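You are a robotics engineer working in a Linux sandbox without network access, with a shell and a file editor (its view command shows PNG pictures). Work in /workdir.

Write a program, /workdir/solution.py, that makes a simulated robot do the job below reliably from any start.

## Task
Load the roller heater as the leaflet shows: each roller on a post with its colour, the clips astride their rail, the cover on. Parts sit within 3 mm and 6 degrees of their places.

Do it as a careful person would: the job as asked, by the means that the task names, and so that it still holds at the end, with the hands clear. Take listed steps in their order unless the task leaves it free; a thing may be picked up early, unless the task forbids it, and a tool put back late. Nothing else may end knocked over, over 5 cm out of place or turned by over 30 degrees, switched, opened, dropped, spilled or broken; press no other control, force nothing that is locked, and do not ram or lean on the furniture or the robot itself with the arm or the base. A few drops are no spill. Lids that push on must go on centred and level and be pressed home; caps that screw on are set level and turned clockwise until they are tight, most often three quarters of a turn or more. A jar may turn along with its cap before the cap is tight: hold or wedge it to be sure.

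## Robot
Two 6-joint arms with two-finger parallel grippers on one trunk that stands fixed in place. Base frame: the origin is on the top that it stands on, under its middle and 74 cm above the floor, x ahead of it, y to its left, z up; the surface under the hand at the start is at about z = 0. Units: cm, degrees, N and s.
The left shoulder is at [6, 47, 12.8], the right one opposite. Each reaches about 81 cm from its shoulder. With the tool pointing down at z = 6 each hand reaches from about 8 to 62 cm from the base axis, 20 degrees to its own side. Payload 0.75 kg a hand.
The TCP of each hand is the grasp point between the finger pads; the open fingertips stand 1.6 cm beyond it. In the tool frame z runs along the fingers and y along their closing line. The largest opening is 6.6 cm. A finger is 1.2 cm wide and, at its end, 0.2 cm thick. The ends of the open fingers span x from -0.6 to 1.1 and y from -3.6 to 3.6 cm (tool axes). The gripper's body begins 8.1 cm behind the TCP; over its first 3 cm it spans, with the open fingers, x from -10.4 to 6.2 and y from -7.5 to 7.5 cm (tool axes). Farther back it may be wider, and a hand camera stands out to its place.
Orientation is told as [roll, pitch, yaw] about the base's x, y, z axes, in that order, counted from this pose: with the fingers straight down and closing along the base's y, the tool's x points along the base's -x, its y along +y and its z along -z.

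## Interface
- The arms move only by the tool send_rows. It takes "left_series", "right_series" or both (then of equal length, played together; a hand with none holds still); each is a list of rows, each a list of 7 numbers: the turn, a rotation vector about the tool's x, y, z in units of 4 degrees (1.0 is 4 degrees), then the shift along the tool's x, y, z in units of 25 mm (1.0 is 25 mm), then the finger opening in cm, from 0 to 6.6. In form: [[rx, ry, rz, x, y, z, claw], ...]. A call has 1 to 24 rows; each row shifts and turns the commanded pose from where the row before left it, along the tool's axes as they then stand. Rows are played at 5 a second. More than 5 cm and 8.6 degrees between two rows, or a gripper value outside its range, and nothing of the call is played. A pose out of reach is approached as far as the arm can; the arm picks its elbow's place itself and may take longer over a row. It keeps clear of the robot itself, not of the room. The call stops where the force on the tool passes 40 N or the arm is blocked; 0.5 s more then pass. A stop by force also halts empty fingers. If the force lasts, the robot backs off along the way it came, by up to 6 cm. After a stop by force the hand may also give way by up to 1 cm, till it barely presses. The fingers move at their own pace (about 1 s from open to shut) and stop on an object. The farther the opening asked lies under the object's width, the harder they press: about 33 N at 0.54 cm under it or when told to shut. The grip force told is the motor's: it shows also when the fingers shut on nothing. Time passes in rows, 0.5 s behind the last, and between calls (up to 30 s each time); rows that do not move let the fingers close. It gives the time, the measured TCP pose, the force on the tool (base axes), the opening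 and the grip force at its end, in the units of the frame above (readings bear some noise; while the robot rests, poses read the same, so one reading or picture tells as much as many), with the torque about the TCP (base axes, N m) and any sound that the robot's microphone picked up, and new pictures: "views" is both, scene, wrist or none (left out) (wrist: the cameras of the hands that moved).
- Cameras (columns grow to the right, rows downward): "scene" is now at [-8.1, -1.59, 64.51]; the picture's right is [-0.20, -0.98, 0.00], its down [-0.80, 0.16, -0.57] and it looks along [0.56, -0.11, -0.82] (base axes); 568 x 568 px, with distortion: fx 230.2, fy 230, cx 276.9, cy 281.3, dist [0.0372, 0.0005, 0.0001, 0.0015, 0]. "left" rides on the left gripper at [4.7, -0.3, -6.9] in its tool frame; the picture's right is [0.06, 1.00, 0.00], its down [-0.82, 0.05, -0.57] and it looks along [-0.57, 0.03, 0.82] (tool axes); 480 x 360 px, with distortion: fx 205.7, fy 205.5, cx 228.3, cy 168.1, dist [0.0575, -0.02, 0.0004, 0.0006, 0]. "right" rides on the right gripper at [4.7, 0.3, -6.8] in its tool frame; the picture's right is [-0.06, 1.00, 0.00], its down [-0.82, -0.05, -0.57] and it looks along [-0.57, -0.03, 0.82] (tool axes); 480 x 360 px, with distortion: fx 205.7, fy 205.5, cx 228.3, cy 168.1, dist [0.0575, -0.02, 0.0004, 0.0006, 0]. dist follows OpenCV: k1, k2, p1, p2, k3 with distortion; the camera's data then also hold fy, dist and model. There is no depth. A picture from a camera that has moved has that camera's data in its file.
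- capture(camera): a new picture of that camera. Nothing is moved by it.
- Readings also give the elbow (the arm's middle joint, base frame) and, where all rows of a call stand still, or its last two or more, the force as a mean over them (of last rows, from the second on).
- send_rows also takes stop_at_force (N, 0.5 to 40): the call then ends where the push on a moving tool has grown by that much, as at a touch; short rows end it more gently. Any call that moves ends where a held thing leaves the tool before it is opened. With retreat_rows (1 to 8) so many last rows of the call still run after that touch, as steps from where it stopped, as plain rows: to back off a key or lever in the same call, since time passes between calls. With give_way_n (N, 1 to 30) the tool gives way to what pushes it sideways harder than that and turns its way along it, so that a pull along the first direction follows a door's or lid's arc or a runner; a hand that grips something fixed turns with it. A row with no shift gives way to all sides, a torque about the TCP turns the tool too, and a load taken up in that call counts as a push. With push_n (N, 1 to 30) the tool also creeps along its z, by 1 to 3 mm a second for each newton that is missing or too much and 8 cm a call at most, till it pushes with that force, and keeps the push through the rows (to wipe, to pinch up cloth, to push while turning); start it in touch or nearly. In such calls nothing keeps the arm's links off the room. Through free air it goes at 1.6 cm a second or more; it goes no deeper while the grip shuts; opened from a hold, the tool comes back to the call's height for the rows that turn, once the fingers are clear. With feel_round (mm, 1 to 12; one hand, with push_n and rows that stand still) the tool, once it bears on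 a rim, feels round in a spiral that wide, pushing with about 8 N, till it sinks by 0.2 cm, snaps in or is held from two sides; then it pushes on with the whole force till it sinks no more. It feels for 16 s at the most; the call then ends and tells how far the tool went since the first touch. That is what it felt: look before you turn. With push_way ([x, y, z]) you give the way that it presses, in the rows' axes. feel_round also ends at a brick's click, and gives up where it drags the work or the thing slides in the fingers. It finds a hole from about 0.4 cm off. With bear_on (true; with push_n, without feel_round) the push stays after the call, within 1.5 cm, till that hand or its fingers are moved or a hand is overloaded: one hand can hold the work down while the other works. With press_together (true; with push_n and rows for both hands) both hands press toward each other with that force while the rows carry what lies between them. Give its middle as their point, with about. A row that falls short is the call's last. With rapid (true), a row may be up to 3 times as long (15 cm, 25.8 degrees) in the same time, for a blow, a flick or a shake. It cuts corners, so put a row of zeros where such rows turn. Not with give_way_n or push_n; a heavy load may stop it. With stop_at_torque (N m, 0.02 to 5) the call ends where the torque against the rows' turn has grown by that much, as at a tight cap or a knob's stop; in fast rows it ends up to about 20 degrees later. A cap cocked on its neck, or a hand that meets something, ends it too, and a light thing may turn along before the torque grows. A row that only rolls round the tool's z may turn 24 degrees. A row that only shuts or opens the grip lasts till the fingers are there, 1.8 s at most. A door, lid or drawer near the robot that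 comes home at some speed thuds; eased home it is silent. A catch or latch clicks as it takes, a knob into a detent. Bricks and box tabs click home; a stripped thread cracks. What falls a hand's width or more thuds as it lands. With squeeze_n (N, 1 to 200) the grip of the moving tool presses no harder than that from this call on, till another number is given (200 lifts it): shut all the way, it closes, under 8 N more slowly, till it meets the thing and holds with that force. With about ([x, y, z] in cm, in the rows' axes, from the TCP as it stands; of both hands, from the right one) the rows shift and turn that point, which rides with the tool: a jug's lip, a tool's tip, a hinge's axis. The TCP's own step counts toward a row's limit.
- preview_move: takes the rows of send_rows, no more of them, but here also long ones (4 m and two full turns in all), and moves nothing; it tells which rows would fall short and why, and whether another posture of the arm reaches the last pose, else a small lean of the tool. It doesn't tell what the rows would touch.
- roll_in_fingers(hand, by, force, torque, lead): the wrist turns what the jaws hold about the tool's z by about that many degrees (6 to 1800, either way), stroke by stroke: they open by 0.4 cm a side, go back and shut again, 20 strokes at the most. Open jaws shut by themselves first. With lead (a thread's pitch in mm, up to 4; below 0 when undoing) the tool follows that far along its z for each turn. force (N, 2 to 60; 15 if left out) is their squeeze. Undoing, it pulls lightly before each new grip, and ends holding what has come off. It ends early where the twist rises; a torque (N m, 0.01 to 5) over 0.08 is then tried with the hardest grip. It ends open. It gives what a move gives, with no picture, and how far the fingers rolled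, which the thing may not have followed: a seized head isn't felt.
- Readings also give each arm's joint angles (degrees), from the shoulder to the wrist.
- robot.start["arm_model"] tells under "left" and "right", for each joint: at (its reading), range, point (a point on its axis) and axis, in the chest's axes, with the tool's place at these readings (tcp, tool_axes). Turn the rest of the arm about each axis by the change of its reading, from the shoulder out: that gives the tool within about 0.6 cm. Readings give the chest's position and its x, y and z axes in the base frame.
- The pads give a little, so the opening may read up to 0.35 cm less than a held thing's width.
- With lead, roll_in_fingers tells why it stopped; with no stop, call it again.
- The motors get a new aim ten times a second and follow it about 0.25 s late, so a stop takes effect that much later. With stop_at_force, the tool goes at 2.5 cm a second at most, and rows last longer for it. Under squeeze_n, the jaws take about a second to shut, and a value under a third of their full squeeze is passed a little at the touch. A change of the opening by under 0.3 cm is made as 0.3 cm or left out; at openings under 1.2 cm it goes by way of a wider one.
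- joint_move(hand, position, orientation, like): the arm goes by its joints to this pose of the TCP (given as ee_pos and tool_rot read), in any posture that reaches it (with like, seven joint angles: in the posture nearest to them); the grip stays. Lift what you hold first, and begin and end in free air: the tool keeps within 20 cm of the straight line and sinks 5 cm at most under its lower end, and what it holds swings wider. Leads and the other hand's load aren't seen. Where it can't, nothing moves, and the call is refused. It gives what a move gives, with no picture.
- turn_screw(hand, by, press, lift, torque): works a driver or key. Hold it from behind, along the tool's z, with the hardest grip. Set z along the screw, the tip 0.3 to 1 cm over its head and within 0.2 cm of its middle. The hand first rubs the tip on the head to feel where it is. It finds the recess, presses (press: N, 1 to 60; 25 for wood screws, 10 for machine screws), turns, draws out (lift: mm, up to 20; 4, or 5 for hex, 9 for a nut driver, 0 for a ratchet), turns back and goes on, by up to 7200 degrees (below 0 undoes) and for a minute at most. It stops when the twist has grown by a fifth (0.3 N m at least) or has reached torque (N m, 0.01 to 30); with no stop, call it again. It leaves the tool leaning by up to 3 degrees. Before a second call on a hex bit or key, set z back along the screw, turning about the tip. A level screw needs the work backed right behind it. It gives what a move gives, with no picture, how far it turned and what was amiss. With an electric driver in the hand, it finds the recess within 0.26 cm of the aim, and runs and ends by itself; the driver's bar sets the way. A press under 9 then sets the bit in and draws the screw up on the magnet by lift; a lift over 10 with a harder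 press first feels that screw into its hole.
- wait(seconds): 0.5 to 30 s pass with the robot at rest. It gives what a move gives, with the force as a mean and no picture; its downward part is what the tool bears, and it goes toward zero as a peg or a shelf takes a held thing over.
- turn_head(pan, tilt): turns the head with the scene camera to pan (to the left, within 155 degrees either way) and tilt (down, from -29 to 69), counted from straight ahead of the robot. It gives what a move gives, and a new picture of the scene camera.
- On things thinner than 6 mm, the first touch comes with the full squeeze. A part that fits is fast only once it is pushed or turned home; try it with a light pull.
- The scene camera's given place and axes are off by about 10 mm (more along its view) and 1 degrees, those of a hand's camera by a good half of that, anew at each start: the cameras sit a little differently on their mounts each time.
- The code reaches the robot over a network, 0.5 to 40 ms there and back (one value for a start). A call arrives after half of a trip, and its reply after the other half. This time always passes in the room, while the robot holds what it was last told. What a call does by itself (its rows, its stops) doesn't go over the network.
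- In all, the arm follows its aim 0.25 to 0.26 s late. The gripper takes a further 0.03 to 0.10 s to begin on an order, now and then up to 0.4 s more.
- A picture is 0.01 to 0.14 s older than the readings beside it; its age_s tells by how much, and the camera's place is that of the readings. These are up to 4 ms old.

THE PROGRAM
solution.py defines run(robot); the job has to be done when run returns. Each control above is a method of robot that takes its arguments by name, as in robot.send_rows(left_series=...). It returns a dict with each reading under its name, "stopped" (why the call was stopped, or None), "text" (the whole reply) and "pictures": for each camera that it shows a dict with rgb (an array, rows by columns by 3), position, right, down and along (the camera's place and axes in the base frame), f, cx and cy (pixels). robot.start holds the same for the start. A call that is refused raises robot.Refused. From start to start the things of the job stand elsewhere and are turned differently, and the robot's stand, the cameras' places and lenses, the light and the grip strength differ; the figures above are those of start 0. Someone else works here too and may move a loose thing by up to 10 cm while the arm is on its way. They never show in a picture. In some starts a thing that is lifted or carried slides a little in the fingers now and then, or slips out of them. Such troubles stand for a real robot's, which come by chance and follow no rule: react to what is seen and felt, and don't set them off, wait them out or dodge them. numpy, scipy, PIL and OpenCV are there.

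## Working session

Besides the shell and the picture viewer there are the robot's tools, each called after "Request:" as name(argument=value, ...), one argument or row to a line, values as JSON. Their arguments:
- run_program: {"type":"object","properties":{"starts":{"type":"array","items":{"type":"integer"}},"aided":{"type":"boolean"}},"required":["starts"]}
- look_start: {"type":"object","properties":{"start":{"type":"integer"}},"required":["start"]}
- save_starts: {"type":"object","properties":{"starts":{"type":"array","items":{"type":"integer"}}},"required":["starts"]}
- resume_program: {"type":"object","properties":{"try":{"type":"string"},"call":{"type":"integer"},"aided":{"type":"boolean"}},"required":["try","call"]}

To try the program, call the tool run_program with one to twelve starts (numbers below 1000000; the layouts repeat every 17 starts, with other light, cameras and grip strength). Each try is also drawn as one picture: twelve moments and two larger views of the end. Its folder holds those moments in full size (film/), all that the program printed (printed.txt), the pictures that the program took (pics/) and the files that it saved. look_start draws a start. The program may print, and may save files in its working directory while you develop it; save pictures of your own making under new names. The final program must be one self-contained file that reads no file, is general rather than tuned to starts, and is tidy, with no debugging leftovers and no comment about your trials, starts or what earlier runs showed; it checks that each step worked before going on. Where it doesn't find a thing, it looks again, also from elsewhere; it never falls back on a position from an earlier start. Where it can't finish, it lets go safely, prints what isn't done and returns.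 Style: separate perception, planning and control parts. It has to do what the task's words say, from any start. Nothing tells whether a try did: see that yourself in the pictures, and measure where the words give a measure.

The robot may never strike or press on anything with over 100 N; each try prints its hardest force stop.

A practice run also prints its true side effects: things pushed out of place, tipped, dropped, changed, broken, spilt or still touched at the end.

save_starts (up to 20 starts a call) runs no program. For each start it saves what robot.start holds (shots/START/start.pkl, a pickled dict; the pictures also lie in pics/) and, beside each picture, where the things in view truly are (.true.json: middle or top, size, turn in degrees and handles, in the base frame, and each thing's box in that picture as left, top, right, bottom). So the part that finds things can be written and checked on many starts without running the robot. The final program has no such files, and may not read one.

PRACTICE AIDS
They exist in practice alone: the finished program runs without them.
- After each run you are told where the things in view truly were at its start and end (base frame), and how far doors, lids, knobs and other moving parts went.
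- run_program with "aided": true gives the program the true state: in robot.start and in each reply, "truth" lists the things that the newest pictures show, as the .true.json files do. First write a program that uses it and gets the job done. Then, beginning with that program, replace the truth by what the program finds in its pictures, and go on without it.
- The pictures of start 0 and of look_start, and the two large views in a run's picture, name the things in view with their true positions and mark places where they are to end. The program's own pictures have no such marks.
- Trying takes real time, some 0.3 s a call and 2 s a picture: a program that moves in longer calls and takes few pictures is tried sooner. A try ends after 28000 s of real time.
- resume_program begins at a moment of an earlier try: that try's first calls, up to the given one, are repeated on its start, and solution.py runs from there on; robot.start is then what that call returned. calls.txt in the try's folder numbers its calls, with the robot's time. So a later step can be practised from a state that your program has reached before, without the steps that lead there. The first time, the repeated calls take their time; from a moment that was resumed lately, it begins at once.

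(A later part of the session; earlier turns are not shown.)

```bash
cd /workdir; cat src/50_find.py src/55_calib.py src/60_table.py src/70_plan.py
```

```text
def spots(view, stuff, height, radius, ring=None, length=0.0, least=0.3, count=12):
    """Where at that height a disc or a bar of the stuff shows, with none of it in a ring round it."""
    step = 0.2
    x, y = np.meshgrid(np.arange(0, 66, step), np.arange(-70, 70, step))
    pixels = view.project(np.stack([x, y, np.full_like(x, height)], -1))
    value = view.sample(view.map_of(stuff), pixels) * ~view.hidden(pixels)
    offsets = np.stack(np.meshgrid(*2 * [np.arange(-30, 31) * step]), -1)
    yaws, scores = np.arange(0, 180, 15 if length else 180), []
    for yaw in yaws:
        along, across = np.moveaxis(np.abs(offsets @ turn(2, yaw)[:2, :2]), -1, 0)
        distance = np.hypot(np.maximum(along - length / 2, 0), across)
        kernel = (distance <= radius) / (distance <= radius).sum()
        if ring:
            band = (distance >= ring[0]) & (distance <= ring[1])
            kernel = kernel - 1.3 * band / band.sum()
        scores.append(cv2.filter2D(value, -1, kernel))
    score, found = np.max(scores, 0), []
    while len(found) < count and score.max() > least:
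        cell = np.unravel_index(score.argmax(), score.shape)
        found.append((x[cell], y[cell], yaws[np.argmax([each[cell] for each in scores])]))
        score[np.hypot(x - x[cell], y - y[cell]) < 1.8 + length] = 0
    return found


def fit_heater(view, loaded, guess, doubt=spread((0.05, 0.05, 0.3), (0.1, 0.1, 0.03)), reaches=(8, 5, 4, 3)):
    fit = Fit(view, heater_shape(loaded), guess, doubt, reaches)
    return fit if fit.good(20, 0.6) else None


def find_heater(view, loaded, near=None, radius=32.0, swing=180):
    """Search for the heater round a pose, or on the whole table."""
    shape, stuffs = heater_shape(loaded), (DARK, PURPLE, PINK, GREEN)
    starts = turned(upright(30, 0) if near is None else near, np.arange(-swing, swing, 10) + 5)
    rough = search(view, shape, starts, radius, min(2.0, radius / 5), stuffs, count=4)
    fine = [search(view, shape, turned(T, (-6, -3, 0, 3, 6)), 2.0, 0.4, stuffs)[0] for _, T in rough]
    for score, T in sorted(fine, key=lambda entry: -entry[0])[:2]:
        fit = fit_heater(view, loaded, T, spread((0.05, 0.05, 3), (1, 1, 0.03)), (12, 9, 6, 4, 3, 2.5))
        if score > 0.2 and fit and fit.support >= 70:
            return fit
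    return None


def fit_part(view, kind, guess, shift=0.3, tilt=0.3, swing=3.0, reaches=(6, 4, 3, 2.5), others=()):
    """Fit a part that should be within about that shift, tilt and turn of the guess."""
    doubt = spread((tilt, tilt, 0.001 if kind.round else swing), shift)
    fit = Fit(view, kind.shape, guess, doubt, reaches, others)
    fit.score = match(view, kind.shape, fit.pose, np.zeros((1, 3)), [kind.stuff])[0]
    return fit if fit.good(25, 0.4) and fit.score > 0.4 else None


def find_part(view, kind, guess, radius, swing=0, others=()):
    """Search for a part within a radius and a turn of the guess."""
    step = 4 if kind is COVER else 12
    starts = [guess] if kind.round else turned(guess, np.arange(-(swing // step), swing // step + 1) * step)
    rough = search(view, kind.shape, starts, radius, max(0.15, radius / 12), [kind.stuff], count=3)
    fits = [fit_part(view, kind, T, swing=6, others=others) for score, T in rough if score > 0.35]
    return max(filter(None, fits), key=lambda fit: fit.score + fit.share, default=None)


def find_standing(view, kind):
    """All parts of a kind that stand on the table or on a tray."""
    foot = 0.4
    if kind.round:
        size, radius, swing = kind.blocks[0, 2], 0.4, 0
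        places = spots(view, kind.stuff, foot + ROLLER_HEIGHT, 0.42 * size, (0.62 * size, 0.92 * size), least=0.2)
    elif kind is CLIP:
        places, radius, swing = spots(view, YELLOW, foot + 2.2, 1.1, least=0.5), 1.0, 90
    else:
        places, radius, swing = spots(view, MAROON, foot + COVER_TOP + 1.3, 0.7, (2.2, 3.0), 5.6, 0.5, 3), 1.5, 12
    fits = []
    for x, y, yaw in places:
        fit = find_part(view, kind, upright(x, y, foot, yaw), radius, swing)
        sound = fit and fit.score > 0.55 and fit.share > 0.5 and abs(fit.pose[2, 3] - foot) < 1.0
        if sound and all(apart(fit.pose, other.pose) > 1.8 for other in fits):
            fits.append(fit)
    return fits


def looks_like_wood(view, points):
    pixels = view.project(points)
    hue, saturation, value = np.moveaxis(cv2.cvtColor(view.sample(view.rgb, pixels), cv2.COLOR_RGB2HSV), -1, 0)
    return (hue > 15) & (hue < 50) & (saturation > 0.27) & (value > 60) & ~view.hidden(pixels)


# ---- Calibration ------------------------------------------------------------

OFFSET_DOUBT = np.array([1.2, 1.2, 1.2, 4.0, 4.0, 4.0])
SLACK_DOUBT = np.r_[np.radians([0.3] * 3), [0.1] * 3]
CAMERA_DOUBT = spread(0.25, 0.1)
UNCALIBRATED_DOUBT = spread(4.0, 1.2)
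SCENE_DOUBT = spread(1.0, (0.7, 0.7, 1.2))


class HandModel:
    """Where a hand and its camera truly are, given the joints' readings."""

    def __init__(self, hand, mount):
        self.hand, self.mount = hand, mount
        self.offsets, self.slack = np.zeros(6), np.eye(4)
        self.doubt = UNCALIBRATED_DOUBT

    def tool(self, q):
        return forward_kinematics(self.hand, q + self.offsets) @ self.slack

    def joints(self, tool):
        return inverse_kinematics(self.hand, tool @ inverse(self.slack)) - self.offsets

    def view(self, picture, q, opening):
        tool = self.tool(q)
        view = View(picture, tool @ self.mount, self.doubt)
        for side in (-1, 1):
            view.mask(apply(tool, finger_outline(side, opening)))
        return view

    def fit_mount(self, picture, opening):
        """Find the camera's place on the hand from the fingers' outline. Tells whether it did."""
        view, shape = View(picture, self.mount, spread(0.4, (0.35, 0.35, 0.6))), finger_shape(opening)
        points, normals, _ = shape.outline(view.eye)
        shifts = np.array(list(itertools.product(np.arange(-1.7, 1.71, 0.13), repeat=3)))[:, None]
        dark = cv2.GaussianBlur(ramp(view.rgb.max(2), 100, 50), (0, 0), 1.5)
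        inside, outside = (view.sample(dark, view.project(shifts + points[::2] + k * normals[::2]))
                           for k in (-0.1, 0.1))
        guess = pose(p=shifts[(inside - outside).mean(1).argmax(), 0])
        fit = Fit(view, shape, guess, spread(0.01, 0.05), (8, 5, 3, 2.5))
        if fit.good(70, 0.7):
            self.mount = inverse(fit.pose) @ self.mount
        return fit.good(70, 0.7)


def calibrate(models, sightings, heater):
    """Fit the joints' offsets to sightings (hand, readings, fit) of the heater.

    Returns the heater's pose and how badly each sighting disagrees, in standard deviations.
    """
    seen, scales = [], []
    for _, _, fit in sightings:
        seen.append(inverse(fit.view.camera) @ fit.pose)
        carry = adjoint(inverse(seen[-1]))
        covariance = np.linalg.inv(fit.information + 1e-3 * np.eye(6)) + carry @ CAMERA_DOUBT @ carry.T
        scales.append(np.linalg.inv(np.linalg.cholesky(covariance)))

    def misses(x):
        for hand, values in zip(HANDS, x[3:].reshape(2, 12)):
            models[hand].offsets, models[hand].slack = values[:6] * OFFSET_DOUBT, from_twist(values[6:] * SLACK_DOUBT)
        place = upright(x[0], x[1], 0, x[2])
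        rows = [scale @ to_twist(inverse(models[hand].tool(q) @ models[hand].mount @ T) @ place)
                for (hand, q, _), T, scale in zip(sightings, seen, scales)]
        return np.concatenate([*rows, x[3:]])

    x = least_squares(misses, np.r_[heater[:2, 3], yaw_of(heater), np.zeros(24)], max_nfev=12).x
    return upright(x[0], x[1], 0, x[2]), np.linalg.norm(misses(x)[:-24].reshape(-1, 6), axis=1)


# ---- What is known of the table ---------------------------------------------

MAST = [(0, 0, 0, 0, 0, 5.3, 5.0), (-2, 0, 0, 0, 0, 3.5, 70.0)]
CELLS = np.stack(np.meshgrid(np.arange(0, 60, 0.5), np.arange(-60, 60, 0.5), [0.0]), -1)[:, :, 0]


def prisms_of(blocks, place):
    """Rounded upright prisms: x, y, yaw, half x, half y, radius, top."""
    return [(*place[:2, 3], yaw_of(place), half_x, half_y, radius, place[2, 3] + top)
            for half_x, half_y, radius, top in blocks]


def clearance(points, prisms):
    """How far each point lies outside the nearest prism."""
    gap = np.full(points.shape[:-1], 20.0)
    for x, y, yaw, half_x, half_y, radius, top in prisms:
        out = np.abs((points[..., :2] - (x, y)) @ turn(2, yaw)[:2, :2]) - (half_x, half_y)
        aside = np.hypot(*np.moveaxis(np.maximum(out, 0), -1, 0)) + np.minimum(out.max(-1), 0) - radius
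        gap = np.minimum(gap, np.maximum(aside, points[..., 2] - top))
    return gap


class Part:
    def __init__(self, kind, place, doubt=0.0):
        self.kind, self.place, self.doubt = kind, place, doubt


class Hold:
    """A part in a hand. Its place is given in the tool's frame; origin is where it came from."""

    def __init__(self, kind, hand, grasp, origin):
        self.kind, self.hand, self.grasp, self.origin, self.place = kind, hand, grasp, origin, inverse(grasp.tool)

    @property
    def foot(self):
        return self.place[:3, 3]

    def tool_for(self, place):
        return place @ inverse(self.place)


class Table:
    """The heater, the slots that are loaded, the parts that are loose or in a hand, and where the table is bare."""

    def __init__(self):
        self.heater, self.loaded, self.loose, self.hold = None, frozenset(), [], None
        self.bare = np.zeros(CELLS.shape[:2], bool)

    def seat(self, slot):
        return self.heater @ SLOTS[slot][1]

    def open_slots(self):
        """The empty slots of the leaflet's first unfinished step."""
        empty = [slot for slot in range(len(SLOTS)) if slot not in self.loaded]
        return [slot for slot in empty if SLOTS[slot][0] is SLOTS[empty[0]][0]]

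    def missing(self):
        """The kinds of which fewer parts are known than are still needed."""
        needed = Counter(kind for slot, (kind, _) in enumerate(SLOTS) if slot not in self.loaded)
        return list(needed - Counter(part.kind for part in self.loose))

    def on_heater(self, place):
        return (np.abs(apply(inverse(self.heater), place[:3, 3])[:2]) < (13.5, 7.5)).all()

    def note(self, kind, fit):
        """Enter a part that was seen standing on the table."""
        seen = Part(kind, levelled(fit.pose), np.trace(fit.covariance[3:, 3:]))
        same = [part for part in self.loose if apart(part.place, seen.place) < 2.0]
        if not self.on_heater(seen.place) and all(part.doubt > seen.doubt for part in same):
            self.loose = [part for part in self.loose if part not in same] + [seen]

    def blinds(self):
        """What may hide a part that is near the heater."""
        return [(heater_shape(self.loaded), self.heater)]

    def prisms(self, loaded=None, without=None):
        loaded = self.loaded if loaded is None else loaded
        prisms = [*MAST, *prisms_of([(13.5, 7.5, 0, DECK_TOP)], self.heater),
                  *prisms_of([(0.3, 6.1, 0, RAIL_TOP)], self.heater @ upright(RAIL_X, 0))]
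        for slot, (kind, _) in enumerate(SLOTS):
            if slot in loaded:
                prisms += prisms_of(kind.blocks, self.seat(slot))
            elif kind.round:
                prisms += prisms_of([(0, 0, POST_RADIUS[kind.stuff], POST_TOP - DECK_TOP)], self.seat(slot))
        for part in self.loose:
            if part is not without:
                prisms += prisms_of(part.kind.blocks, part.place)
        return prisms


# =============================================================================
# Planning
# =============================================================================

CARRY = 13.5  # the height of a carried part's foot
FULLY_OPEN, PICK_MARGIN, RELEASE_MARGIN = 6.6, 1.8, 0.7
RELAY_COST = 5.0
LOWEST_JOINTS, HIGHEST_JOINTS = np.array([-130, -90, 27, -60, 20, -160]), np.array([130, 62, 158, 60, 119, 160])

Move = namedtuple("Move", "cost hand part grasp pick_turn slot place")


def reaches(q):
    return ((q > LOWEST_JOINTS) & (q < HIGHEST_JOINTS)).all(-1)


def within_reach(model, tool, pivot):
    """The tool's pose, leant toward the shoulder about the pivot as far as the arm needs it."""
    axis = unit(np.cross(Z, shoulder(model.hand) - pivot))
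    for angle in np.arange(0, 20, 0.5):
        leant = turned_about(tool, Rotation.from_rotvec(np.radians(angle) * axis).as_matrix(), pivot)
        if model.joints(leant)[2] > LOWEST_JOINTS[2]:
            break
    return leant


def swing(model, start, end):
    """Poses on an arc round the shoulder, turning the way that the wrist's range allows."""
    change, centre = model.joints(end) - model.joints(start), shoulder(model.hand)
    spin = change[0] - change[5]
    rest = to_twist(inverse(start) @ upright(0, 0, 0, -spin) @ end)[:3]
    a, b = ([np.hypot(x, y), np.arctan2(y, x), z] for x, y, z in (T[:3, 3] - centre for T in (start, end)))
    span = np.linalg.norm(np.subtract(b, a) * [1, max(a[0], b[0]), 1])
    count = int(max(span / 3.0, (abs(spin) + np.degrees(np.linalg.norm(rest))) / 7.0)) + 1
    poses = []
    for t in np.arange(1, count + 1) / count:
        radius, bearing, z = a + t * np.subtract(b, a)
        R = turn(2, t * spin) @ start[:3, :3] @ Rotation.from_rotvec(t * rest).as_matrix()
        poses.append(pose(R, centre + [radius * np.cos(bearing), radius * np.sin(bearing), z]))
    return poses


def carried(tools, points):
    """Points of the tool's frame, for a stack of tool poses."""
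    return points @ np.swapaxes(tools[..., :3, :3], -1, -2) + tools[..., None, :3, 3]


def share_in_sight(model, tools, points):
    """The share of the points that the camera sees beside the fingers, for a stack of tool poses."""
    seen = (points - carried(tools, model.mount[None, :3, 3])) @ tools[..., :3, :3]
    ahead, aside = -seen[..., 0] / seen[..., 2], np.abs(seen[..., 1]) / seen[..., 2]
    return ((ahead > -0.05) & (ahead < 0.4) & (aside < 0.9)).mean(-1)


def site_costs(models, kind, place, prisms, margin, landmarks=None):
    """The cost of holding a part at a place, by hand, grasp and turn; infinite where it can't be done."""
    tools = place @ kind.turns @ np.array([[grasp.tool] for grasp in kind.grasps])
    points = carried(tools, np.array([[hand_points(grasp.width + margin)] for grasp in kind.grasps]))
    near = [p for p in prisms if np.hypot(*(p[:2] - place[:2, 3])) < 22 + np.hypot(*p[3:5])]
    gap = clearance(points, near).min(-1)
    outreach = (points[..., 0] - 0.5 * points[..., 2]).max(-1)  # the leaflet leans at the back of the table
    common = np.where(gap > -0.3, 2 * np.exp(-gap / 0.5), np.inf) + 0.5 * np.maximum(outreach - 47, 0)
    entry = 1.0 if landmarks is None else kind.entry
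    costs = []
    for hand in HANDS:
        low, entering, carrying = (models[hand].joints(shifted(tools, rise * Z))
                                   for rise in (0, entry + 1, CARRY - place[2, 3]))
        cost = common + 2 * ramp(carrying[..., 2], 45, 11) ** 2 + 2 * ramp(entering[..., 2], 45, 22) ** 2
        cost += (low[..., 5] / 160) ** 2 + ramp(carrying[..., 4], 112, 120) + 50 * (carrying[..., 4] > 122)
        if landmarks is not None:
            for rise in (entry + 1, CARRY - place[2, 3]):
                cost += 1.5 * np.exp(-8 * share_in_sight(models[hand], shifted(tools, rise * Z), landmarks))
        costs.append(np.where(reaches(low) & reaches(entering), cost, np.inf))
    return np.array(costs) + [[grasp.cost] for grasp in kind.grasps]


def pick_costs(models, table, part):
    if isinstance(part, Hold):
        return np.array([[[0 if hand == part.hand and grasp is part.grasp else np.inf] for grasp in part.kind.grasps]
                         for hand in HANDS])
    return site_costs(models, part.kind, part.place, table.prisms(without=part), PICK_MARGIN)


def seat_costs(models, table, slot, loaded=None):
    kind, landmarks = SLOTS[slot][0], apply(table.heater, heater_shape(table.loaded).points[::3])
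    costs = site_costs(models, kind, table.seat(slot), table.prisms(loaded), RELEASE_MARGIN, landmarks)
    return costs + [[np.inf if grasp.makeshift else 0] for grasp in kind.grasps]


def best_move(part, picks, puts, slot, place):
    total = picks.min(2) + puts.min(2)
    best = hand, grasp = np.unravel_index(total.argmin(), total.shape)
    pick_turn, put_turn = (part.kind.turns[costs[best].argmin()] for costs in (picks, puts))
    return Move(total[best], HANDS[hand], part, part.kind.grasps[grasp], pick_turn, slot, place @ put_turn)


def bare_places(table, part):
    """Places between the arms where the part can stand clear of everything else."""
    kind, prisms, places = part.kind, table.prisms(without=part), []
    half_x, half_y, radius, _ = kind.blocks[0]
    outline = np.array(list(itertools.product(np.linspace(-1, 1, 7), np.linspace(-1, 1, 7), [0])))
    outline = outline * [half_x + radius + 0.7, half_y + radius + 0.7, 0]
    for x, y, yaw in itertools.product(np.arange(12, 48, 2.0), np.arange(-24, 25, 2.0),
                                       (0,) if kind.round else (0, 45, 90, 135)):
        place = upright(x, y, 0, yaw)
        points = apply(place, outline)
        cells = np.clip(((points[:, :2] - CELLS[0, 0, :2]) / 0.5).round().astype(int), 0,
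                        np.array(CELLS.shape[1::-1]) - 1)
        if table.bare[cells[:, 1], cells[:, 0]].mean() > 0.97 and clearance(points, prisms).min() > 1.0:
            places.append(place)
    return places


def best_stopover(models, table, part, picks, seats):
    """The best move to a place from which the other hand can take the part to its seat."""
    def stretch(place):
        return max(np.linalg.norm(shoulder(hand)[:2] - place[:2, 3]) for hand in HANDS)

    moves = []
    for place in sorted(bare_places(table, part), key=stretch)[:24]:
        there = site_costs(models, part.kind, place, table.prisms(without=part), PICK_MARGIN)
        move = best_move(part, picks, there, None, place)
        moves.append(move._replace(cost=move.cost + (there.min(2) + seats.min(2)).min() + RELAY_COST))
    return min(moves, key=lambda move: move.cost, default=None)


def plan_move(models, table):
    """The next move, or None. The slot that the others would hem in most goes first."""
    slots = table.open_slots()
    slot = max(slots, key=lambda k: seat_costs(models, table, k, table.loaded | set(slots) - {k}).min())
    parts = [table.hold] if table.hold else [part for part in table.loose if part.kind is SLOTS[slot][0]]
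    picks, seats = [pick_costs(models, table, part) for part in parts], seat_costs(models, table, slot)
    moves = [best_move(part, costs, seats, slot, SLOTS[slot][1]) for part, costs in zip(parts, picks)]
    if parts and min(move.cost for move in moves) > RELAY_COST + seats.min() + min(costs.min() for costs in picks):
        easiest = np.argmin([costs.min() for costs in picks])
        moves.append(best_stopover(models, table, parts[easiest], picks[easiest], seats))
    return min((move for move in moves if move and np.isfinite(move.cost)), key=lambda move: move.cost, default=None)


def vantages(model, aim, heights, pitches, ahead=0.33):
    """Tool poses that the arm reaches and from which its camera sees the point, with their joint angles."""
    tools = []
    for yaw, pitch, height in itertools.product(range(0, 360, 15), pitches, heights):
        tool = tool_pose((0, 0, height), yaw, pitch)
        eye, ray = apply(tool, model.mount[:3, 3]), tool[:3, :3] @ [-ahead, 0, 1]
        tools.append(shifted(tool, aim - eye - ray * (aim[2] - eye[2]) / ray[2]))
    tools = np.array(tools)
    q, points = model.joints(tools), carried(tools, hand_points(FULLY_OPEN))
    clear = (clearance(points, MAST).min(-1) > 3) & ((points[..., 0] - 0.5 * points[..., 2]).max(-1) < 46)
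    good = reaches(q) & (q[:, 2] > 36) & (np.abs(q[:, 5]) < 110) & clear
    return tools[good], q[good]


def calibration_poses(model, heater, count):
    """Views of the heater in postures that differ as much as they can."""
    found = [vantages(model, apply(heater, (x, 0, DECK_TOP)), (17, 23), (-8, 4, 16, 28), 0.4) for x in (-5, 0, 5)]
    tools, q = (np.concatenate(column) for column in zip(*found))
    spaced = q * [1, 1, 1, 2, 1, 0.5]
    gaps, chosen = -np.linalg.norm(spaced - spaced.mean(0), axis=1), []
    for _ in range(min(count, len(tools))):
        chosen.append(gaps.argmax())
        gaps = np.linalg.norm(spaced[:, None] - spaced[chosen], axis=2).min(1)
    return [tools[k] for k in chosen[:1] + sorted(chosen[1:], key=lambda k: q[k, 5])]


def survey_pose(model, aim, height):
    tools, q = vantages(model, aim, (height,), (0, 10, 20, 30))
    strain = (q[:, 5] / 90) ** 2 + ramp(q[:, 2], 60, 30) + (1 + tools[:, 2, 2]) * 10
    return tools[strain.argmin()] if len(tools) else None
```

```bash
cd /workdir; cat src/80_arm.py src/90_job.py
```

```text
# =============================================================================
# Control
# =============================================================================

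FIRM = 26.0  # the hardest push, in newtons


class Setback(Exception):
    """A step did not work; the job takes stock before it goes on."""


def rows_between(start, end, opening):
    change = to_twist(inverse(start) @ end)
    count = int(max(np.degrees(np.linalg.norm(change[:3])) / 8.2, np.linalg.norm(change[3:]) / 4.5)) + 1
    poses = [from_twist(change * k / count) for k in range(count + 1)]
    steps = [to_twist(inverse(a) @ b) for a, b in zip(poses, poses[1:])]
    return [np.r_[np.degrees(step[:3]) / 4, step[3:] / 2.5, opening].tolist() for step in steps]


class Arm:
    """Brings one hand to true poses, learning on the way by how much each joint trails its command.

    The bias is learnt in free air. What a joint trails beyond it in contact is strain: that builds
    up to a push in the shoulder, and fades in the other joints, so that they follow a guide.
    """

    GAIN = np.array([0.7, 1.0, 0.7, 0.7, 0.7, 0.7])
    STRAIN_KEPT = np.array([0.6, 1.0, 0.5, 0.6, 0.4, 0.4])

    def __init__(self, robot, hand):
        self.robot, self.hand, self.opening = robot, hand, FULLY_OPEN
        reading = read_tool_pose(robot.start, hand)
        self.model = HandModel(hand, inverse(reading) @ read_camera_pose(robot.start["pictures"][hand]))
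        self.read(robot.start)
        self.goal, self.heading, self.bias, self.strain = self.tool, np.zeros(6), np.zeros(6), np.zeros(6)
        self.command = forward_kinematics(hand, self.q + self.trail())
        self.drags, self.loads = [5.0], [0.0]

    @property
    def tool(self):
        return self.model.tool(self.q)

    @property
    def load(self):
        """What bears the hand up, beyond the friction that the readings show on the way down."""
        return self.force[2] - np.median(self.drags[-9:])

    def read(self, reply):
        self.q = inverse_kinematics(self.hand, read_tool_pose(reply, self.hand))
        self.width, self.force = reply[self.hand + "_gripper_width"], np.array(reply[self.hand + "_wrist_force"])

    def trail(self):
        """By how much the joints trail through weight and friction."""
        reach = np.linalg.norm(self.goal[:2, 3] - shoulder(self.hand)[:2])
        sag, friction = [0, -0.025 * reach, -0.6, 0, 0, 0], [0.12, 0.4 + 0.013 * reach, 0.55, 0.1, 0.27, 0.12]
        return sag + self.heading * friction

    def play(self, commands, **options):
        """Send commanded poses as rows."""
        rows = []
        for command in commands:
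            rows += rows_between(self.command, command, self.opening)
            self.command = command
        for first in range(0, len(rows), 24):
            reply = self.robot.send_rows(**{self.hand + "_series": rows[first:first + 24]}, **options)
            self.read(reply)
            if reply["stopped"] or "out of reach" in reply["text"]:
                self.resume_from(reply)
        astray = to_twist(inverse(self.command) @ read_tool_pose(reply, self.hand))
        if np.linalg.norm(astray[:3]) > np.radians(12) or np.linalg.norm(astray[3:]) > 7:
            self.resume_from(reply)
        return reply

    def resume_from(self, reply):
        self.command, self.goal = read_tool_pose(reply, self.hand), self.tool
        self.bias, self.strain = np.zeros(6), np.zeros(6)
        raise Setback(f"the {self.hand} arm stopped short: {reply['stopped'] or 'out of reach'}")

    def follow(self, goals, point):
        """Move through true poses, leaning about that point of the tool where reach is short. Returns the lag."""
        commands, wanted = [], self.model.joints(self.goal)
        for goal in goals:
            self.goal = within_reach(self.model, goal, apply(goal, point))
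            last, wanted = wanted, self.model.joints(self.goal)
            self.heading = np.clip(self.heading + 6 * (wanted - last), -1, 1)
            commands.append(forward_kinematics(self.hand, wanted + self.trail() + self.bias + self.strain))
        self.play(commands)
        return self.GAIN * (wanted - self.q)

    def miss(self, goal, point):
        """The shift that would bring that point of the tool to where the goal has it."""
        return apply(goal, point) - apply(self.tool, point)

    def travel(self, goal, point=np.zeros(3)):
        """Swing over to a pose that is clear of everything."""
        self.bias = np.zeros(6)
        poses = swing(self.model, self.goal, within_reach(self.model, goal, apply(goal, point)))
        self.bias = 0.5 * self.follow(poses, point)

    def lower(self, goal, point):
        """Come down on the goal through free air. Tells whether the hand got there."""
        for _ in range(16):
            height = -self.miss(goal, point)[2]
            if height < 0.15:
                return True
            step = min(height, max(0.7, 0.55 * (height - 0.5)))
            self.bias = self.bias + self.follow([shifted(goal, (height - step) * Z)], point)
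            self.drags.append(self.force[2])
            if self.load > 6:
                break
        return False

    def press(self, goal, point, force):
        """Go down toward the goal along a guide, until it takes that force. Returns the height left."""
        for _ in range(25):
            height = -self.miss(goal, point)[2]
            if height < 0.12 or self.loads[-1] > force or np.linalg.norm(self.force) > 34:
                break
            step = min(height, np.interp(self.loads[-1], (0, 16), (0.75, 0.35)))
            self.strain = self.STRAIN_KEPT * self.strain + self.follow([shifted(goal, (height - step) * Z)], point)
            self.loads.append(self.load)
        return -self.miss(goal, point)[2]

    def relax(self):
        """Stop pressing, and stay where the hand has got to."""
        self.goal, self.strain, self.loads = self.tool, np.zeros(6), [0.0]
        self.follow([self.goal], np.zeros(3))

    def rise(self, height, point=np.zeros(3)):
        """Go straight up until that point of the tool is at the height."""
        start = self.goal
        for _ in range(3):
            low = apply(self.tool, point)[2]
            if low > height - 0.5:
                return
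            heights = np.linspace(low, height, int((height - low) / 1.2) + 2)[1:] - apply(start, point)[2]
            self.bias = self.bias + self.follow([shifted(start, rise * Z) for rise in heights], point)

    def set_fingers(self, opening, **options):
        self.opening = min(opening, FULLY_OPEN)
        self.play([self.command] * 2, **options)

    def picture(self):
        return self.play([self.command], views="wrist")["pictures"][self.hand]

    def look(self):
        picture = self.picture()
        return self.model.view(picture, self.q, self.width)


FINGERTIP = np.array([0.3, 0.0, 1.75])
SURVEY_AIMS = ((30, 20), (30, 42), (45, 26), (16, 8), (44, 4), (46, 46), (18, 30), (30, 56), (54, 14))


class Job:
    def __init__(self, robot):
        self.robot, self.table = robot, Table()
        self.arms = {hand: Arm(robot, hand) for hand in HANDS}
        self.models = {hand: arm.model for hand, arm in self.arms.items()}
        self.out, self.calibrated, self.heater_lost = set(HANDS), False, False

    # ---- Sharing the table between the hands ----

    def park(self, hand):
        arm = self.arms[hand]
        arm.rise(CARRY, FINGERTIP)
        arm.travel(tool_pose((24, 45 * SIDE[hand], 26)))
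        self.out.discard(hand)

    def take_turn(self, hand):
        for other in self.out - {hand}:
            self.park(other)
        self.out.add(hand)
        return self.arms[hand]

    # ---- Looking ----

    def look(self, arm):
        view = arm.look()
        if self.calibrated:
            self.table.bare |= looks_like_wood(view, CELLS)
        return view

    def look_from(self, hand, tool):
        arm = self.take_turn(hand)
        arm.opening = FULLY_OPEN
        arm.travel(tool)
        return self.look(arm)

    def locate_heater(self):
        """Find the heater with the head's camera, the hands out of the way."""
        for hand in sorted(self.out):
            self.park(hand)
        for pan, tilt in ((0, 58), (-20, 52), (20, 52), (0, 45)):
            picture = self.robot.turn_head(pan=pan, tilt=tilt)["pictures"]["scene"]
            fit = find_heater(View(picture, read_camera_pose(picture), SCENE_DOUBT), self.table.loaded)
            if fit:
                self.table.heater = upright(*fit.pose[:2, 3], 0, yaw_of(fit.pose))
                return
        raise Setback("the heater is not to be seen")

    def regain_heater(self):
        """Find the heater with the head's camera, then closely with that of an empty hand."""
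        self.locate_heater()
        hold = self.table.hold
        for hand in (hand for hand in HANDS if not hold or hand != hold.hand):
            for tool in calibration_poses(self.models[hand], self.table.heater, 3):
                fit = find_heater(self.look_from(hand, tool), self.table.loaded, self.table.heater, 5, 15)
                if fit:
                    self.table.heater, self.heater_lost = upright(*fit.pose[:2, 3], 0, yaw_of(fit.pose)), False
                    return
        raise Setback("the hands' cameras did not find the heater")

    def calibrate(self):
        """Learn where the cameras sit and how far the joints' readings are off, from views of the heater."""
        self.locate_heater()
        sightings = []
        for hand in HANDS:
            for tool in calibration_poses(self.models[hand], self.table.heater, 6):
                fit = find_heater(self.look_from(hand, tool), self.table.loaded, self.table.heater, 7, 15)
                if fit:
                    sightings.append((hand, self.arms[hand].q, fit))
        if min(sum(hand == sighting[0] for sighting in sightings) for hand in HANDS) < 4:
            raise Setback("the hands' cameras did not find the heater")
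        self.table.heater, misses = calibrate(self.models, sightings, self.table.heater)
        for arm in self.arms.values():
            arm.goal = arm.tool
        if misses.max() > 5:
            raise Setback("the views of the heater disagree")
        for model in self.models.values():
            model.doubt = CAMERA_DOUBT
        self.calibrated = True

    def note_parts(self, view, kinds):
        for kind in kinds:
            for fit in find_standing(view, kind):
                self.table.note(kind, fit)

    def survey(self):
        """Look over the table until every part that is still needed has been seen."""
        for height, aims, hand in itertools.product((26, 19), (SURVEY_AIMS[:3], SURVEY_AIMS[3:]), HANDS):
            for x, y in aims:
                tool = survey_pose(self.models[hand], np.array([x, y * SIDE[hand], 3.0]), height)
                if self.table.missing() and tool is not None:
                    self.note_parts(self.look_from(hand, tool), self.table.missing())

    def sight_part(self, arm, part, radius, swing):
        """Look at a loose part again and make sure that it still is where it was."""
        view, was = self.look(arm), part.place
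        fit = find_part(view, part.kind, was, radius, swing)
        if not fit:
            self.table.loose.remove(part)
            self.note_parts(view, [part.kind])
            raise Setback(f"a {part.kind.name} is not where it was")
        part.place, part.doubt = levelled(fit.pose), 0.0
        if apart(part.place, was) > 1.0:
            raise Setback(f"a {part.kind.name} has moved")

    def sight_hold(self, arm, hold):
        """Look at the part in the hand. Returns the view with that part masked."""
        view = self.look(arm)
        fit = fit_part(view, hold.kind, arm.tool @ hold.place, 0.25, 2.5, 2.5, (8, 6, 4, 3, 2.5), self.table.blinds())
        if not fit or abs(arm.width - hold.grasp.width) > 0.4:
            raise Setback(f"the {hold.kind.name} is not in the hand as it should be")
        hold.place = inverse(arm.tool) @ fit.pose
        view.mask(apply(fit.pose, hold.kind.shape.points[hold.kind.shape.stuff != CLEAR]), convex=True)
        return view

    def sight_heater(self, view):
        """Look at the heater again and make sure that it still is where it was."""
        table, was = self.table, self.table.heater
        fit = fit_heater(view, table.loaded, was) or find_heater(view, table.loaded, was, 12, 35)
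        if not fit:
            self.heater_lost = True
            raise Setback("the heater is not where it was")
        table.heater = upright(*fit.pose[:2, 3], 0, yaw_of(fit.pose))
        if apart(table.heater, was) > 1.5:
            raise Setback("the heater has moved")
        return fit.pose

    # ---- Handling ----

    def pick(self, arm, move):
        part, grasp, kind = move.part, move.grasp, move.part.kind

        def gripping(rise=0.0):
            return shifted(part.place @ move.pick_turn @ grasp.tool, rise * Z)

        arm.opening = grasp.width + PICK_MARGIN
        tip = apply(gripping(), FINGERTIP)[2]
        rise = CARRY + 1 - tip
        arm.travel(shifted(gripping(), gripping()[:3, 2] * rise / gripping()[2, 2]), grasp.pinch)
        self.sight_part(arm, part, 2.0, 12)
        arm.travel(gripping(rise), grasp.pinch)
        arm.lower(gripping(part.place[2, 3] + kind.height + 1.0 - tip), grasp.pinch)
        self.sight_part(arm, part, 0.6, 0)
        if not arm.lower(gripping(), grasp.pinch):
            raise Setback(f"the fingers did not get down to the {kind.name}")
        arm.set_fingers(0.0, squeeze_n=kind.squeeze)
        self.table.loose.remove(part)
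        if abs(arm.width - grasp.width) > 0.4:
            raise Setback(f"the fingers missed the {kind.name}")
        self.table.hold = Hold(kind, arm.hand, grasp, part.place @ move.pick_turn)
        arm.rise(CARRY, self.table.hold.foot)

    def aim(self, arm, hold, place):
        """Look at the held part and at the heater. Returns the tool's pose with the part in that place."""
        heater = self.sight_heater(self.sight_hold(arm, hold))
        return hold.tool_for(heater @ place)

    def enter(self, arm, hold, place):
        """Bring the held part onto its post, rail or deck. Returns the tool's pose with the part home."""
        kind = hold.kind
        arm.travel(shifted(hold.tool_for(self.table.heater @ place), (CARRY - place[2, 3]) * Z), hold.foot)
        for _ in range(4):
            arm.lower(shifted(self.aim(arm, hold, place), (kind.entry + 1.0) * Z), hold.foot)
            home = self.aim(arm, hold, place)
            if np.linalg.norm(arm.miss(home, hold.foot)[:2]) < 0.3:
                for height in (0.55, 0.25):
                    arm.lower(shifted(home, (kind.entry + height) * Z), hold.foot)
                if arm.press(shifted(home, max(kind.entry - 0.9, 0.1) * Z), hold.foot, kind.resistance) < 0.35:
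                    return home
                arm.relax()
            arm.rise(place[2, 3] + kind.entry + 3, hold.foot)
        raise Setback(f"the {kind.name} does not go into its place")

    def seat(self, arm, hold, place):
        """Press the held part home: until it takes clearly more force than it took to slide."""
        home = self.enter(arm, hold, place)
        for extra in (6, FIRM):
            arm.press(shifted(home, 0.35 * Z), hold.foot, FIRM)
            arm.press(shifted(home, -0.8 * Z), hold.foot, min(max(arm.loads) + extra, FIRM))
            arm.relax()
            try:
                home = self.aim(arm, hold, place)
            except Setback:
                self.heater_lost = False
            if arm.miss(home, hold.foot)[2] > -0.25:
                return

    def stand(self, arm, hold, place):
        arm.travel(shifted(hold.tool_for(place), (CARRY - place[2, 3]) * Z), hold.foot)
        self.sight_hold(arm, hold)
        arm.lower(shifted(hold.tool_for(place), 0.6 * Z), hold.foot)
        arm.press(shifted(hold.tool_for(place), -0.6 * Z), hold.foot, 3)
        arm.relax()
        self.table.loose.append(Part(hold.kind, levelled(arm.tool @ hold.place)))

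    def check_seated(self, arm, slot):
        view, (kind, place) = self.look(arm), SLOTS[slot]
        heater = fit_heater(view, self.table.loaded, self.table.heater)
        fit_part(view, kind, (heater.pose if heater else self.table.heater) @ place, 0.15, 1.5, 2,
                 others=[(heater_shape(self.table.loaded - {slot}), self.table.heater)])

    def let_go(self, arm, margin):
        self.table.hold = None
        arm.set_fingers(arm.width + margin)
        arm.rise(CARRY + 1, FINGERTIP)

    def carry_out(self, move):
        arm = self.take_turn(move.hand)
        if not self.table.hold:
            self.pick(arm, move)
        if move.slot is None:
            self.stand(arm, self.table.hold, move.place)
            self.let_go(arm, PICK_MARGIN)
        else:
            self.seat(arm, self.table.hold, move.place)
            self.table.loaded |= {move.slot}
            self.let_go(arm, RELEASE_MARGIN)
            self.check_seated(arm, move.slot)

    # ---- The job ----

    def recover(self):
        """Bring the hands up to where they can move freely."""
        for hand in sorted(self.out):
            arm, hold = self.arms[hand], self.table.hold
            if hold and hold.hand == hand and arm.width > hold.grasp.width - 0.6:
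                arm.rise(CARRY, hold.foot)
            elif arm.opening == 0:
                self.let_go(arm, PICK_MARGIN)
            else:
                arm.rise(CARRY + 1, FINGERTIP)

    def advance(self):
        """Take the next step."""
        if not self.calibrated:
            self.calibrate()
        elif self.heater_lost:
            self.regain_heater()
        elif self.table.missing() and not self.table.hold:
            self.survey()
            if self.table.missing():
                raise Setback("not found: " + ", ".join(kind.name for kind in self.table.missing()))
        else:
            move = plan_move(self.models, self.table)
            if not move:
                raise Setback("no hand can bring the next part to its place")
            self.carry_out(move)

    def run(self):
        for hand, arm in self.arms.items():
            arm.model.fit_mount(self.robot.start["pictures"][hand], arm.width)
        setbacks, shaken = 0, False
        while self.table.open_slots() and setbacks < 4:
            try:
                if shaken:
                    self.recover()
                shaken, done = False, len(self.table.loaded)
                self.advance()
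                setbacks *= len(self.table.loaded) == done
            except Setback as setback:
                print(setback)
                setbacks, shaken = setbacks + 1, True
        for hand in sorted(self.out):
            self.park(hand)


def run(robot):
    Job(robot).run()
```

```bash
cd /workdir; cat dev/build.sh dev/trace.py dev/t.sh dev/mkresume.py dev/replay.py dev/show.py dev/raw.py dev/tr.py dev/bias.py
```

```text
#!/bin/bash
cd /workdir; cat src/*.py > solution.py; [ "$1" = final ] || cat dev/trace.py >> solution.py; python3 -c "exec(open('solution.py').read())" && wc -l solution.py


# ---- dev tracing (not part of the final file) ----
import pickle as _pk, traceback as _tb, time as _time
_OUT = []
_CALLS = []
def _log(*a): _OUT.append('%4d ' % len(_CALLS) + ' '.join(str(x) for x in a))
def _r(v, n=2): return '[' + ' '.join('%.*f' % (n, x) for x in np.ravel(v)) + ']'
def _tw(T): x = to_twist(T); return _r(np.degrees(x[:3]), 1) + _r(x[3:])
class _Proxy:
    def __init__(s, r): s._r = r; s.start = r.start; s.Refused = r.Refused; s.last = r.start; s.truth = r.start.get('truth')
    def __getattr__(s, name):
        def call(**kw):
            try: rep = getattr(s._r, name)(**kw)
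            except s.Refused as e:
                _log('REFUSED', name, e); _CALLS.append((name, kw, str(e))); raise
            _CALLS.append((name, kw, _strip(rep))); s.last = rep
            if rep.get('pictures') and rep.get('truth'): s.truth = rep['truth']
            if rep.get('stopped'): _log('STOPPED', rep['stopped'])
            return rep
        return call
def _strip(rep):
    out = {k: v for k, v in rep.items() if k not in ('arm_model',)}
    out['pictures'] = {c: {k: v for k, v in p.items() if k != 'rgb'} for c, p in (rep.get('pictures') or {}).items()}
    return out
def _wrap(owner, name, after=None, before=None):
    f = owner[name] if isinstance(owner, dict) else getattr(owner, name, None)
    if f is None: return
    def g(*a, **k):
        if before: before(*a, **k)
        out = f(*a, **k)
        if after: after(out, *a, **k)
        return out
    if isinstance(owner, dict): owner[name] = g
    else: setattr(owner, name, g)
_FITS = []
def _fitlog(what, fit, guess):
    if fit is None: return _log('   ', what, 'NONE')
    _FITS.append((len(_CALLS), what, fit)) if globals().get('_KEEP') else None
    _log('   ', what, '%d/%d' % (fit.support, fit.expected), 's%.2f' % getattr(fit, 'score', 0), 'at', _r(fit.pose[:3, 3]), 'yaw %.1f tilt %.1f' % (yaw_of(fit.pose), tilt_of(fit.pose)),
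         'd', _tw(inverse(guess) @ fit.pose) if guess is not None else '', 'sd', _r(np.sqrt(np.diag(fit.covariance)[3:])))
_depth = [0]
def _nested(name, label):
    f = globals()[name]
    def g(*a, **k):
        _depth[0] += 1
        try: out = f(*a, **k)
        finally: _depth[0] -= 1
        if not _depth[0]: label(out, *a, **k)
        return out
    globals()[name] = g
_nested('fit_part', lambda o, v, kind, guess, *a, **k: _fitlog('fit ' + kind.name, o, guess))
_nested('find_part', lambda o, v, kind, guess, *a, **k: _fitlog('find ' + kind.name, o, guess))
_nested('fit_heater', lambda o, v, l, guess, *a, **k: _fitlog('fit heater', o, guess))
_nested('find_heater', lambda o, v, l, near=None, *a, **k: _fitlog('find heater', o, near))
_nested('find_standing', lambda o, v, kind: [_fitlog('standing ' + kind.name, f, None) for f in o])
_G = globals()
_wrap(_G, 'calibrate', lambda o, m, *a: _log('CALIB', _r(o[1], 1), [_r(x.offsets, 1) for x in m.values()]))
_wrap(_G, 'plan_move', lambda m, *a, **k: _log('PLAN', m and (m.hand, m.part.kind.name, _r(m.part.place[:3, 3], 1), 'grasp', [g is m.grasp for g in m.part.kind.grasps].index(True), 'slot', m.slot, _r(m.place[:3, 3], 1), 'cost %.1f' % m.cost)))
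_wrap(Arm, 'follow', lambda o, s, goals, point: _log('      go', s.hand[0], _r(apply(s.tool, point)), 'miss', _r(np.degrees(to_twist(s.goal @ inverse(s.tool))[:3]), 1), _r(s.miss(s.goal, point)), 'b2 %.1f' % s.bias[1], 'st', _r(s.strain[:5], 1) if s.strain.any() else '', 'F', _r(s.force, 0), 'w', s.width))
_wrap(Arm, 'lower', lambda o, s, goal, point, *a, **k: _log('    lowered', o, 'miss', _r(s.miss(goal, point))))
_wrap(Arm, 'press', lambda o, s, goal, point, f: _log('    pressed to %.0f N, left %.2f' % (f, o), 'miss', _r(s.miss(goal, point)[:2]), 'load %.0f' % s.loads[-1]))
_wrap(Arm, 'set_fingers', lambda o, s, op, **k: _log('    fingers', op, '->', s.width))
_wrap(Setback, '__init__', lambda o, s, m='': _log('SETBACK', m))
for _n in ('pick', 'seat', 'stand', 'survey', 'park', 'locate_heater', 'recover', 'inspect', 'check_seated'):
    _wrap(Job, _n, before=lambda *a, _n=_n, **k: _log(' ', _n.upper()))
def print(*a): _log("PRINT", *a) if not str(a[0]).startswith("calls") else __builtins__["print"](*a) if isinstance(__builtins__, dict) else __builtins__.print(*a)
def _restore(job):
    import base64, zlib
    st = _pk.loads(zlib.decompress(base64.b64decode(_STATE)))
    for h, a in job.arms.items():
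        for k, v in st[h].items(): setattr(a, k, v)
        for k, v in st[h + 'm'].items(): setattr(a.model, k, v)
    t = job.table; t.heater, t.loaded, t.bare = st['heater'], st['loaded'], st['bare']
    t.loose = [Part(KINDS[k], p, d) for k, p, d in st['loose']]
    if st['hold']:
        k, h, g, o, p = st['hold']; t.hold = Hold(KINDS[k], h, KINDS[k].grasps[g], o); t.hold.place = p
    job.out, job.calibrated = st['out'], True
    HandModel.fit_mount = lambda *a: True
def _prestart(robot):
    if '_STATE' in _G:
        robot.start = dict(robot.start); robot.start['pictures'] = {h: dict(right=X, down=Y, along=Z, position=0 * X) for h in HANDS}
        _wrap(Job, '__init__', lambda o, s, *a: _restore(s))
_run = run
def run(robot):
    p = _Proxy(robot); t0 = _time.process_time(); _prestart(p)
    try: _run(p)
    except Exception:
        _log(_tb.format_exc()); print(_tb.format_exc()[-600:])
    finally:
        _log('END t', p.last.get('time_s'), 'cpu %.0f' % (_time.process_time() - t0))
        if not globals().get('_KEEP'):
            open('trace.txt', 'w').write('\n'.join(_OUT) + '\n')
            _pk.dump((_strip(robot.start) | {'arm_model': None}, _CALLS), open('calls.pkl', 'wb'))
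            print('calls', len(_CALLS), '|', ' | '.join(l.strip()[:90] for l in _OUT if 'SETBACK' in l)[-700:])
#!/bin/bash
# t.sh run from to
awk -v a=${2:-0} -v b=${3:-99999} '$1>=a && $1<=b' /workdir/runs/$1/trace.txt | sed 's/  */ /g; s/ sd \[.*//; s/-0\.0\([] ]\)/0\1/g; s/ 0\.\([0-9]\)/ .\1/g; s/\[0\./[./g; s/-0\./-./g' | cut -c1-150
"""mkresume.py run call: build a solution.py that carries the job's state at the last step boundary up to that call"""
import sys,os,pickle,base64,zlib,copy; sys.path.insert(0,'/workdir/dev')
import replay, numpy as np
run,upto=sys.argv[1],int(sys.argv[2]); f=f'/workdir/tmp/state_{run}_{upto}.pkl'
if not os.path.exists(f):
    S={}
    def patch(G):
        def snap(job,*a):
            t=job.table; K=G['KINDS']; st=dict(k=len(G['_CALLS']),heater=t.heater,loaded=t.loaded,bare=t.bare,out=job.out,loose=[(K.index(p.kind),p.place,p.doubt) for p in t.loose],
                hold=t.hold and (K.index(t.hold.kind),t.hold.hand,[g is t.hold.grasp for g in t.hold.kind.grasps].index(True),t.hold.origin,t.hold.place))
            for h,a in job.arms.items():
                st[h]={k:getattr(a,k) for k in('command','goal','heading','opening')}; st[h+'m']={k:v for k,v in vars(a.model).items()}
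                if not hasattr(a,'strain'):
                    T=G['read_tool_pose'](a.robot.start,h); st[h]['command']=G['forward_kinematics'](h,G['inverse_kinematics'](h,T)+[0,-1,-.6,0,0,0])@G['inverse'](T)@a.command
            S['s']=copy.deepcopy(st)
        G['_wrap'](G['Job'],'advance',before=snap)
    replay.replay(run,upto,patch); pickle.dump(S['s'],open(f,'wb'))
st=pickle.load(open(f,'rb')); os.system('/workdir/dev/build.sh')
open('/workdir/solution.py','a').write('_STATE = %r\n'%base64.b64encode(zlib.compress(pickle.dumps(st))).decode()); print('resume at call',st['k'],'loaded',sorted(st['loaded']))
"""replay a run offline: R=Replay(run); R.go() runs the current sources against the logged replies"""
import pickle,glob,numpy as np,cv2,os
class End(BaseException): pass
def calls(run):
    start,C=pickle.load(open(f'/workdir/runs/{run}/calls.pkl','rb')); return start,C
import functools
@functools.lru_cache(None)
def numbers(run):
    have=sorted({int(os.path.basename(f).split('_')[0]) for f in glob.glob(f'/workdir/runs/{run}/pics/*.png')})
    return dict(zip([0]+[k+1 for k,(n,kw,r) in enumerate(calls(run)[1]) if not isinstance(r,str) and r['pictures']],have))
def withpics(run,k,rep):
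    k=numbers(run).get(k,0)
    rep=dict(rep); rep['pictures']={c:{**p,'rgb':np.ascontiguousarray(cv2.imread(f'/workdir/runs/{run}/pics/{k:03d}_{c}.png')[...,::-1])} for c,p in rep['pictures'].items()}; return rep
class Fake:
    class Refused(Exception): pass
    def __init__(s,run,upto=None):
        s.run=run; st,s.C=calls(run); s.start=withpics(run,0,st); s.k=0; s.upto=upto or len(s.C)
    def __getattr__(s,name):
        def call(**kw):
            if s.k>=s.upto: raise End
            n,k,rep=s.C[s.k]; s.k+=1
            if n!=name: print('diverged at',s.k); raise End
            if isinstance(rep,str): raise s.Refused(rep)
            return withpics(s.run,s.k,rep)
        return call
def replay(run,upto=None,patch=None):
    """runs the run's own solution.py; returns its globals (with _FITS and JOB)"""
    G={'_KEEP':True}; exec(compile(open(f'/workdir/runs/{run}/solution.py').read(),'sol','exec'),G)
    G['_wrap'](G['Job'],'__init__',lambda o,s,*a: G.__setitem__('JOB',s))
    G['_VIEWS']={}
    G['_wrap'](G['Arm'],'look',lambda o,s: G['_VIEWS'].__setitem__(len(G['_CALLS']),(o,s.tool,s.width,s.hand)))
    if patch: patch(G)
    try: G['run'](Fake(run,upto))
    except End: pass
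    return G
"""show.py run call [call...]: draw the fits made on these calls' pictures"""
import sys; sys.path.insert(0,'/workdir/dev')
import load, replay
from load import mont,np
run=sys.argv[1]; ks=list(map(int,sys.argv[2:])); G=replay.replay(run,max(ks)); load.Fit=G['Fit']; ims=[];lab=[]
for k in ks:
    fs=[f for c,w,f in G['_FITS'] if c==k]
    if fs: 
        b=fs[0].view.blind.copy(); ims.append(load.drawfit(fs,2 if len(ks)<5 else 1.33))
    elif k in G['_VIEWS']: ims.append(load.drawfit(G['_VIEWS'][k][0],2 if len(ks)<5 else 1.33))
    else: continue
    lab.append(k)
mont(ims,2 if len(ks)<5 else 3,'/workdir/tmp/a.png',lab)
"""raw.py run scale call...: the raw pictures of these calls, turned upright; optional crop via env CROP=x0,y0,x1,y1"""
import sys,os; sys.path.insert(0,'/workdir/dev')
import replay, numpy as np, cv2
from mont import mont
run=sys.argv[1]; s=float(sys.argv[2]); ks=list(map(int,sys.argv[3:])); st,C=replay.calls(run); ims=[]
for k in ks:
    for c,p in replay.withpics(run,k,C[k-1][2])['pictures'].items():
        im=p['rgb'] if c=='scene' else p['rgb'][::-1,::-1]
        if os.environ.get('CROP'): a=list(map(int,os.environ['CROP'].split(','))); im=im[a[1]:a[3],a[0]:a[2]]
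        ims.append(cv2.resize((255*(im/255)**.8).astype(np.uint8),None,fx=s,fy=s,interpolation=cv2.INTER_CUBIC))
mont(ims,max(1,min(len(ims),1950//ims[0].shape[1])),'/workdir/tmp/a.png',ks)
"""tr.py run call...: truth relative to the heater"""
import sys; sys.path.insert(0,'/workdir/dev')
import replay, numpy as np
run=sys.argv[1]; st,C=replay.calls(run)
for k in map(int,sys.argv[2:]):
    while isinstance(C[k-1][2],str) or not C[k-1][2].get('pictures'): k-=1
    T=C[k-1][2]['truth']; T=T['things'] if isinstance(T,dict) else T
    print('call',k)
    for t in T: print('  ',{a:b for a,b in t.items() if a not in('box','boxes')})
"""bias.py run...: error of part fits relative to the heater fit of the same picture (or to the calibrated frame), against the truth"""
import sys; sys.path.insert(0,'/workdir/dev')
import replay, numpy as np, pickle, os
NAME={'large purple roller':'large roller','medium pink roller':'medium roller','small green roller':'small roller','clip':'roller clip','cover':'clear roller cover'}
def collect(run):
    G=replay.replay(run); st,C=replay.calls(run); out=[]
    for k,w,f in G['_FITS']:
        if 'heater' in w or not w.startswith('fit'): continue
        h=[g for c,x,g in G['_FITS'] if c==k and 'heater' in x]
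        T=C[k-1][2].get('truth'); 
        if not h or not T: continue
        T=T['things'] if isinstance(T,dict) else T; name=NAME[w.split(' ',1)[1]]
        H=[t for t in T if t['name']=='roller heater']
        if not H: continue
        h=h[0]; Ht=G['upright'](*H[0]['centre'][:2],0,H[0]['yaw']); half=[t for t in T if t['name']==name]
        if not half: continue
        mid=G['apply'](f.pose,[0,0,half[0]['size'][2]/2]); rel=mid-h.pose[:3,3]
        t=min(half,key=lambda t:np.linalg.norm(t['centre']-Ht[:3,3]-rel)); e=rel-(t['centre']-Ht[:3,3])
        a=f.pose[:3,3]-f.view.eye; a[2]=0; a/=np.linalg.norm(a); b=np.cross([0,0,1],a)
        out.append((run,k,name,mid[2],e@a,e@b,e[2],t['tilt'],G['tilt_of'](f.pose),f.share))
    return out
if __name__=='__main__':
    for run in sys.argv[1:]:
        o=collect(run)
        for n in NAME.values():
            d=np.array([x[3:] for x in o if x[2]==n and x[-1]>.7])
            if len(d): print(run,n,len(d),'ahead/side/z mean',d[:,1:4].mean(0).round(2),'sd',d[:,1:4].std(0).round(2))
```

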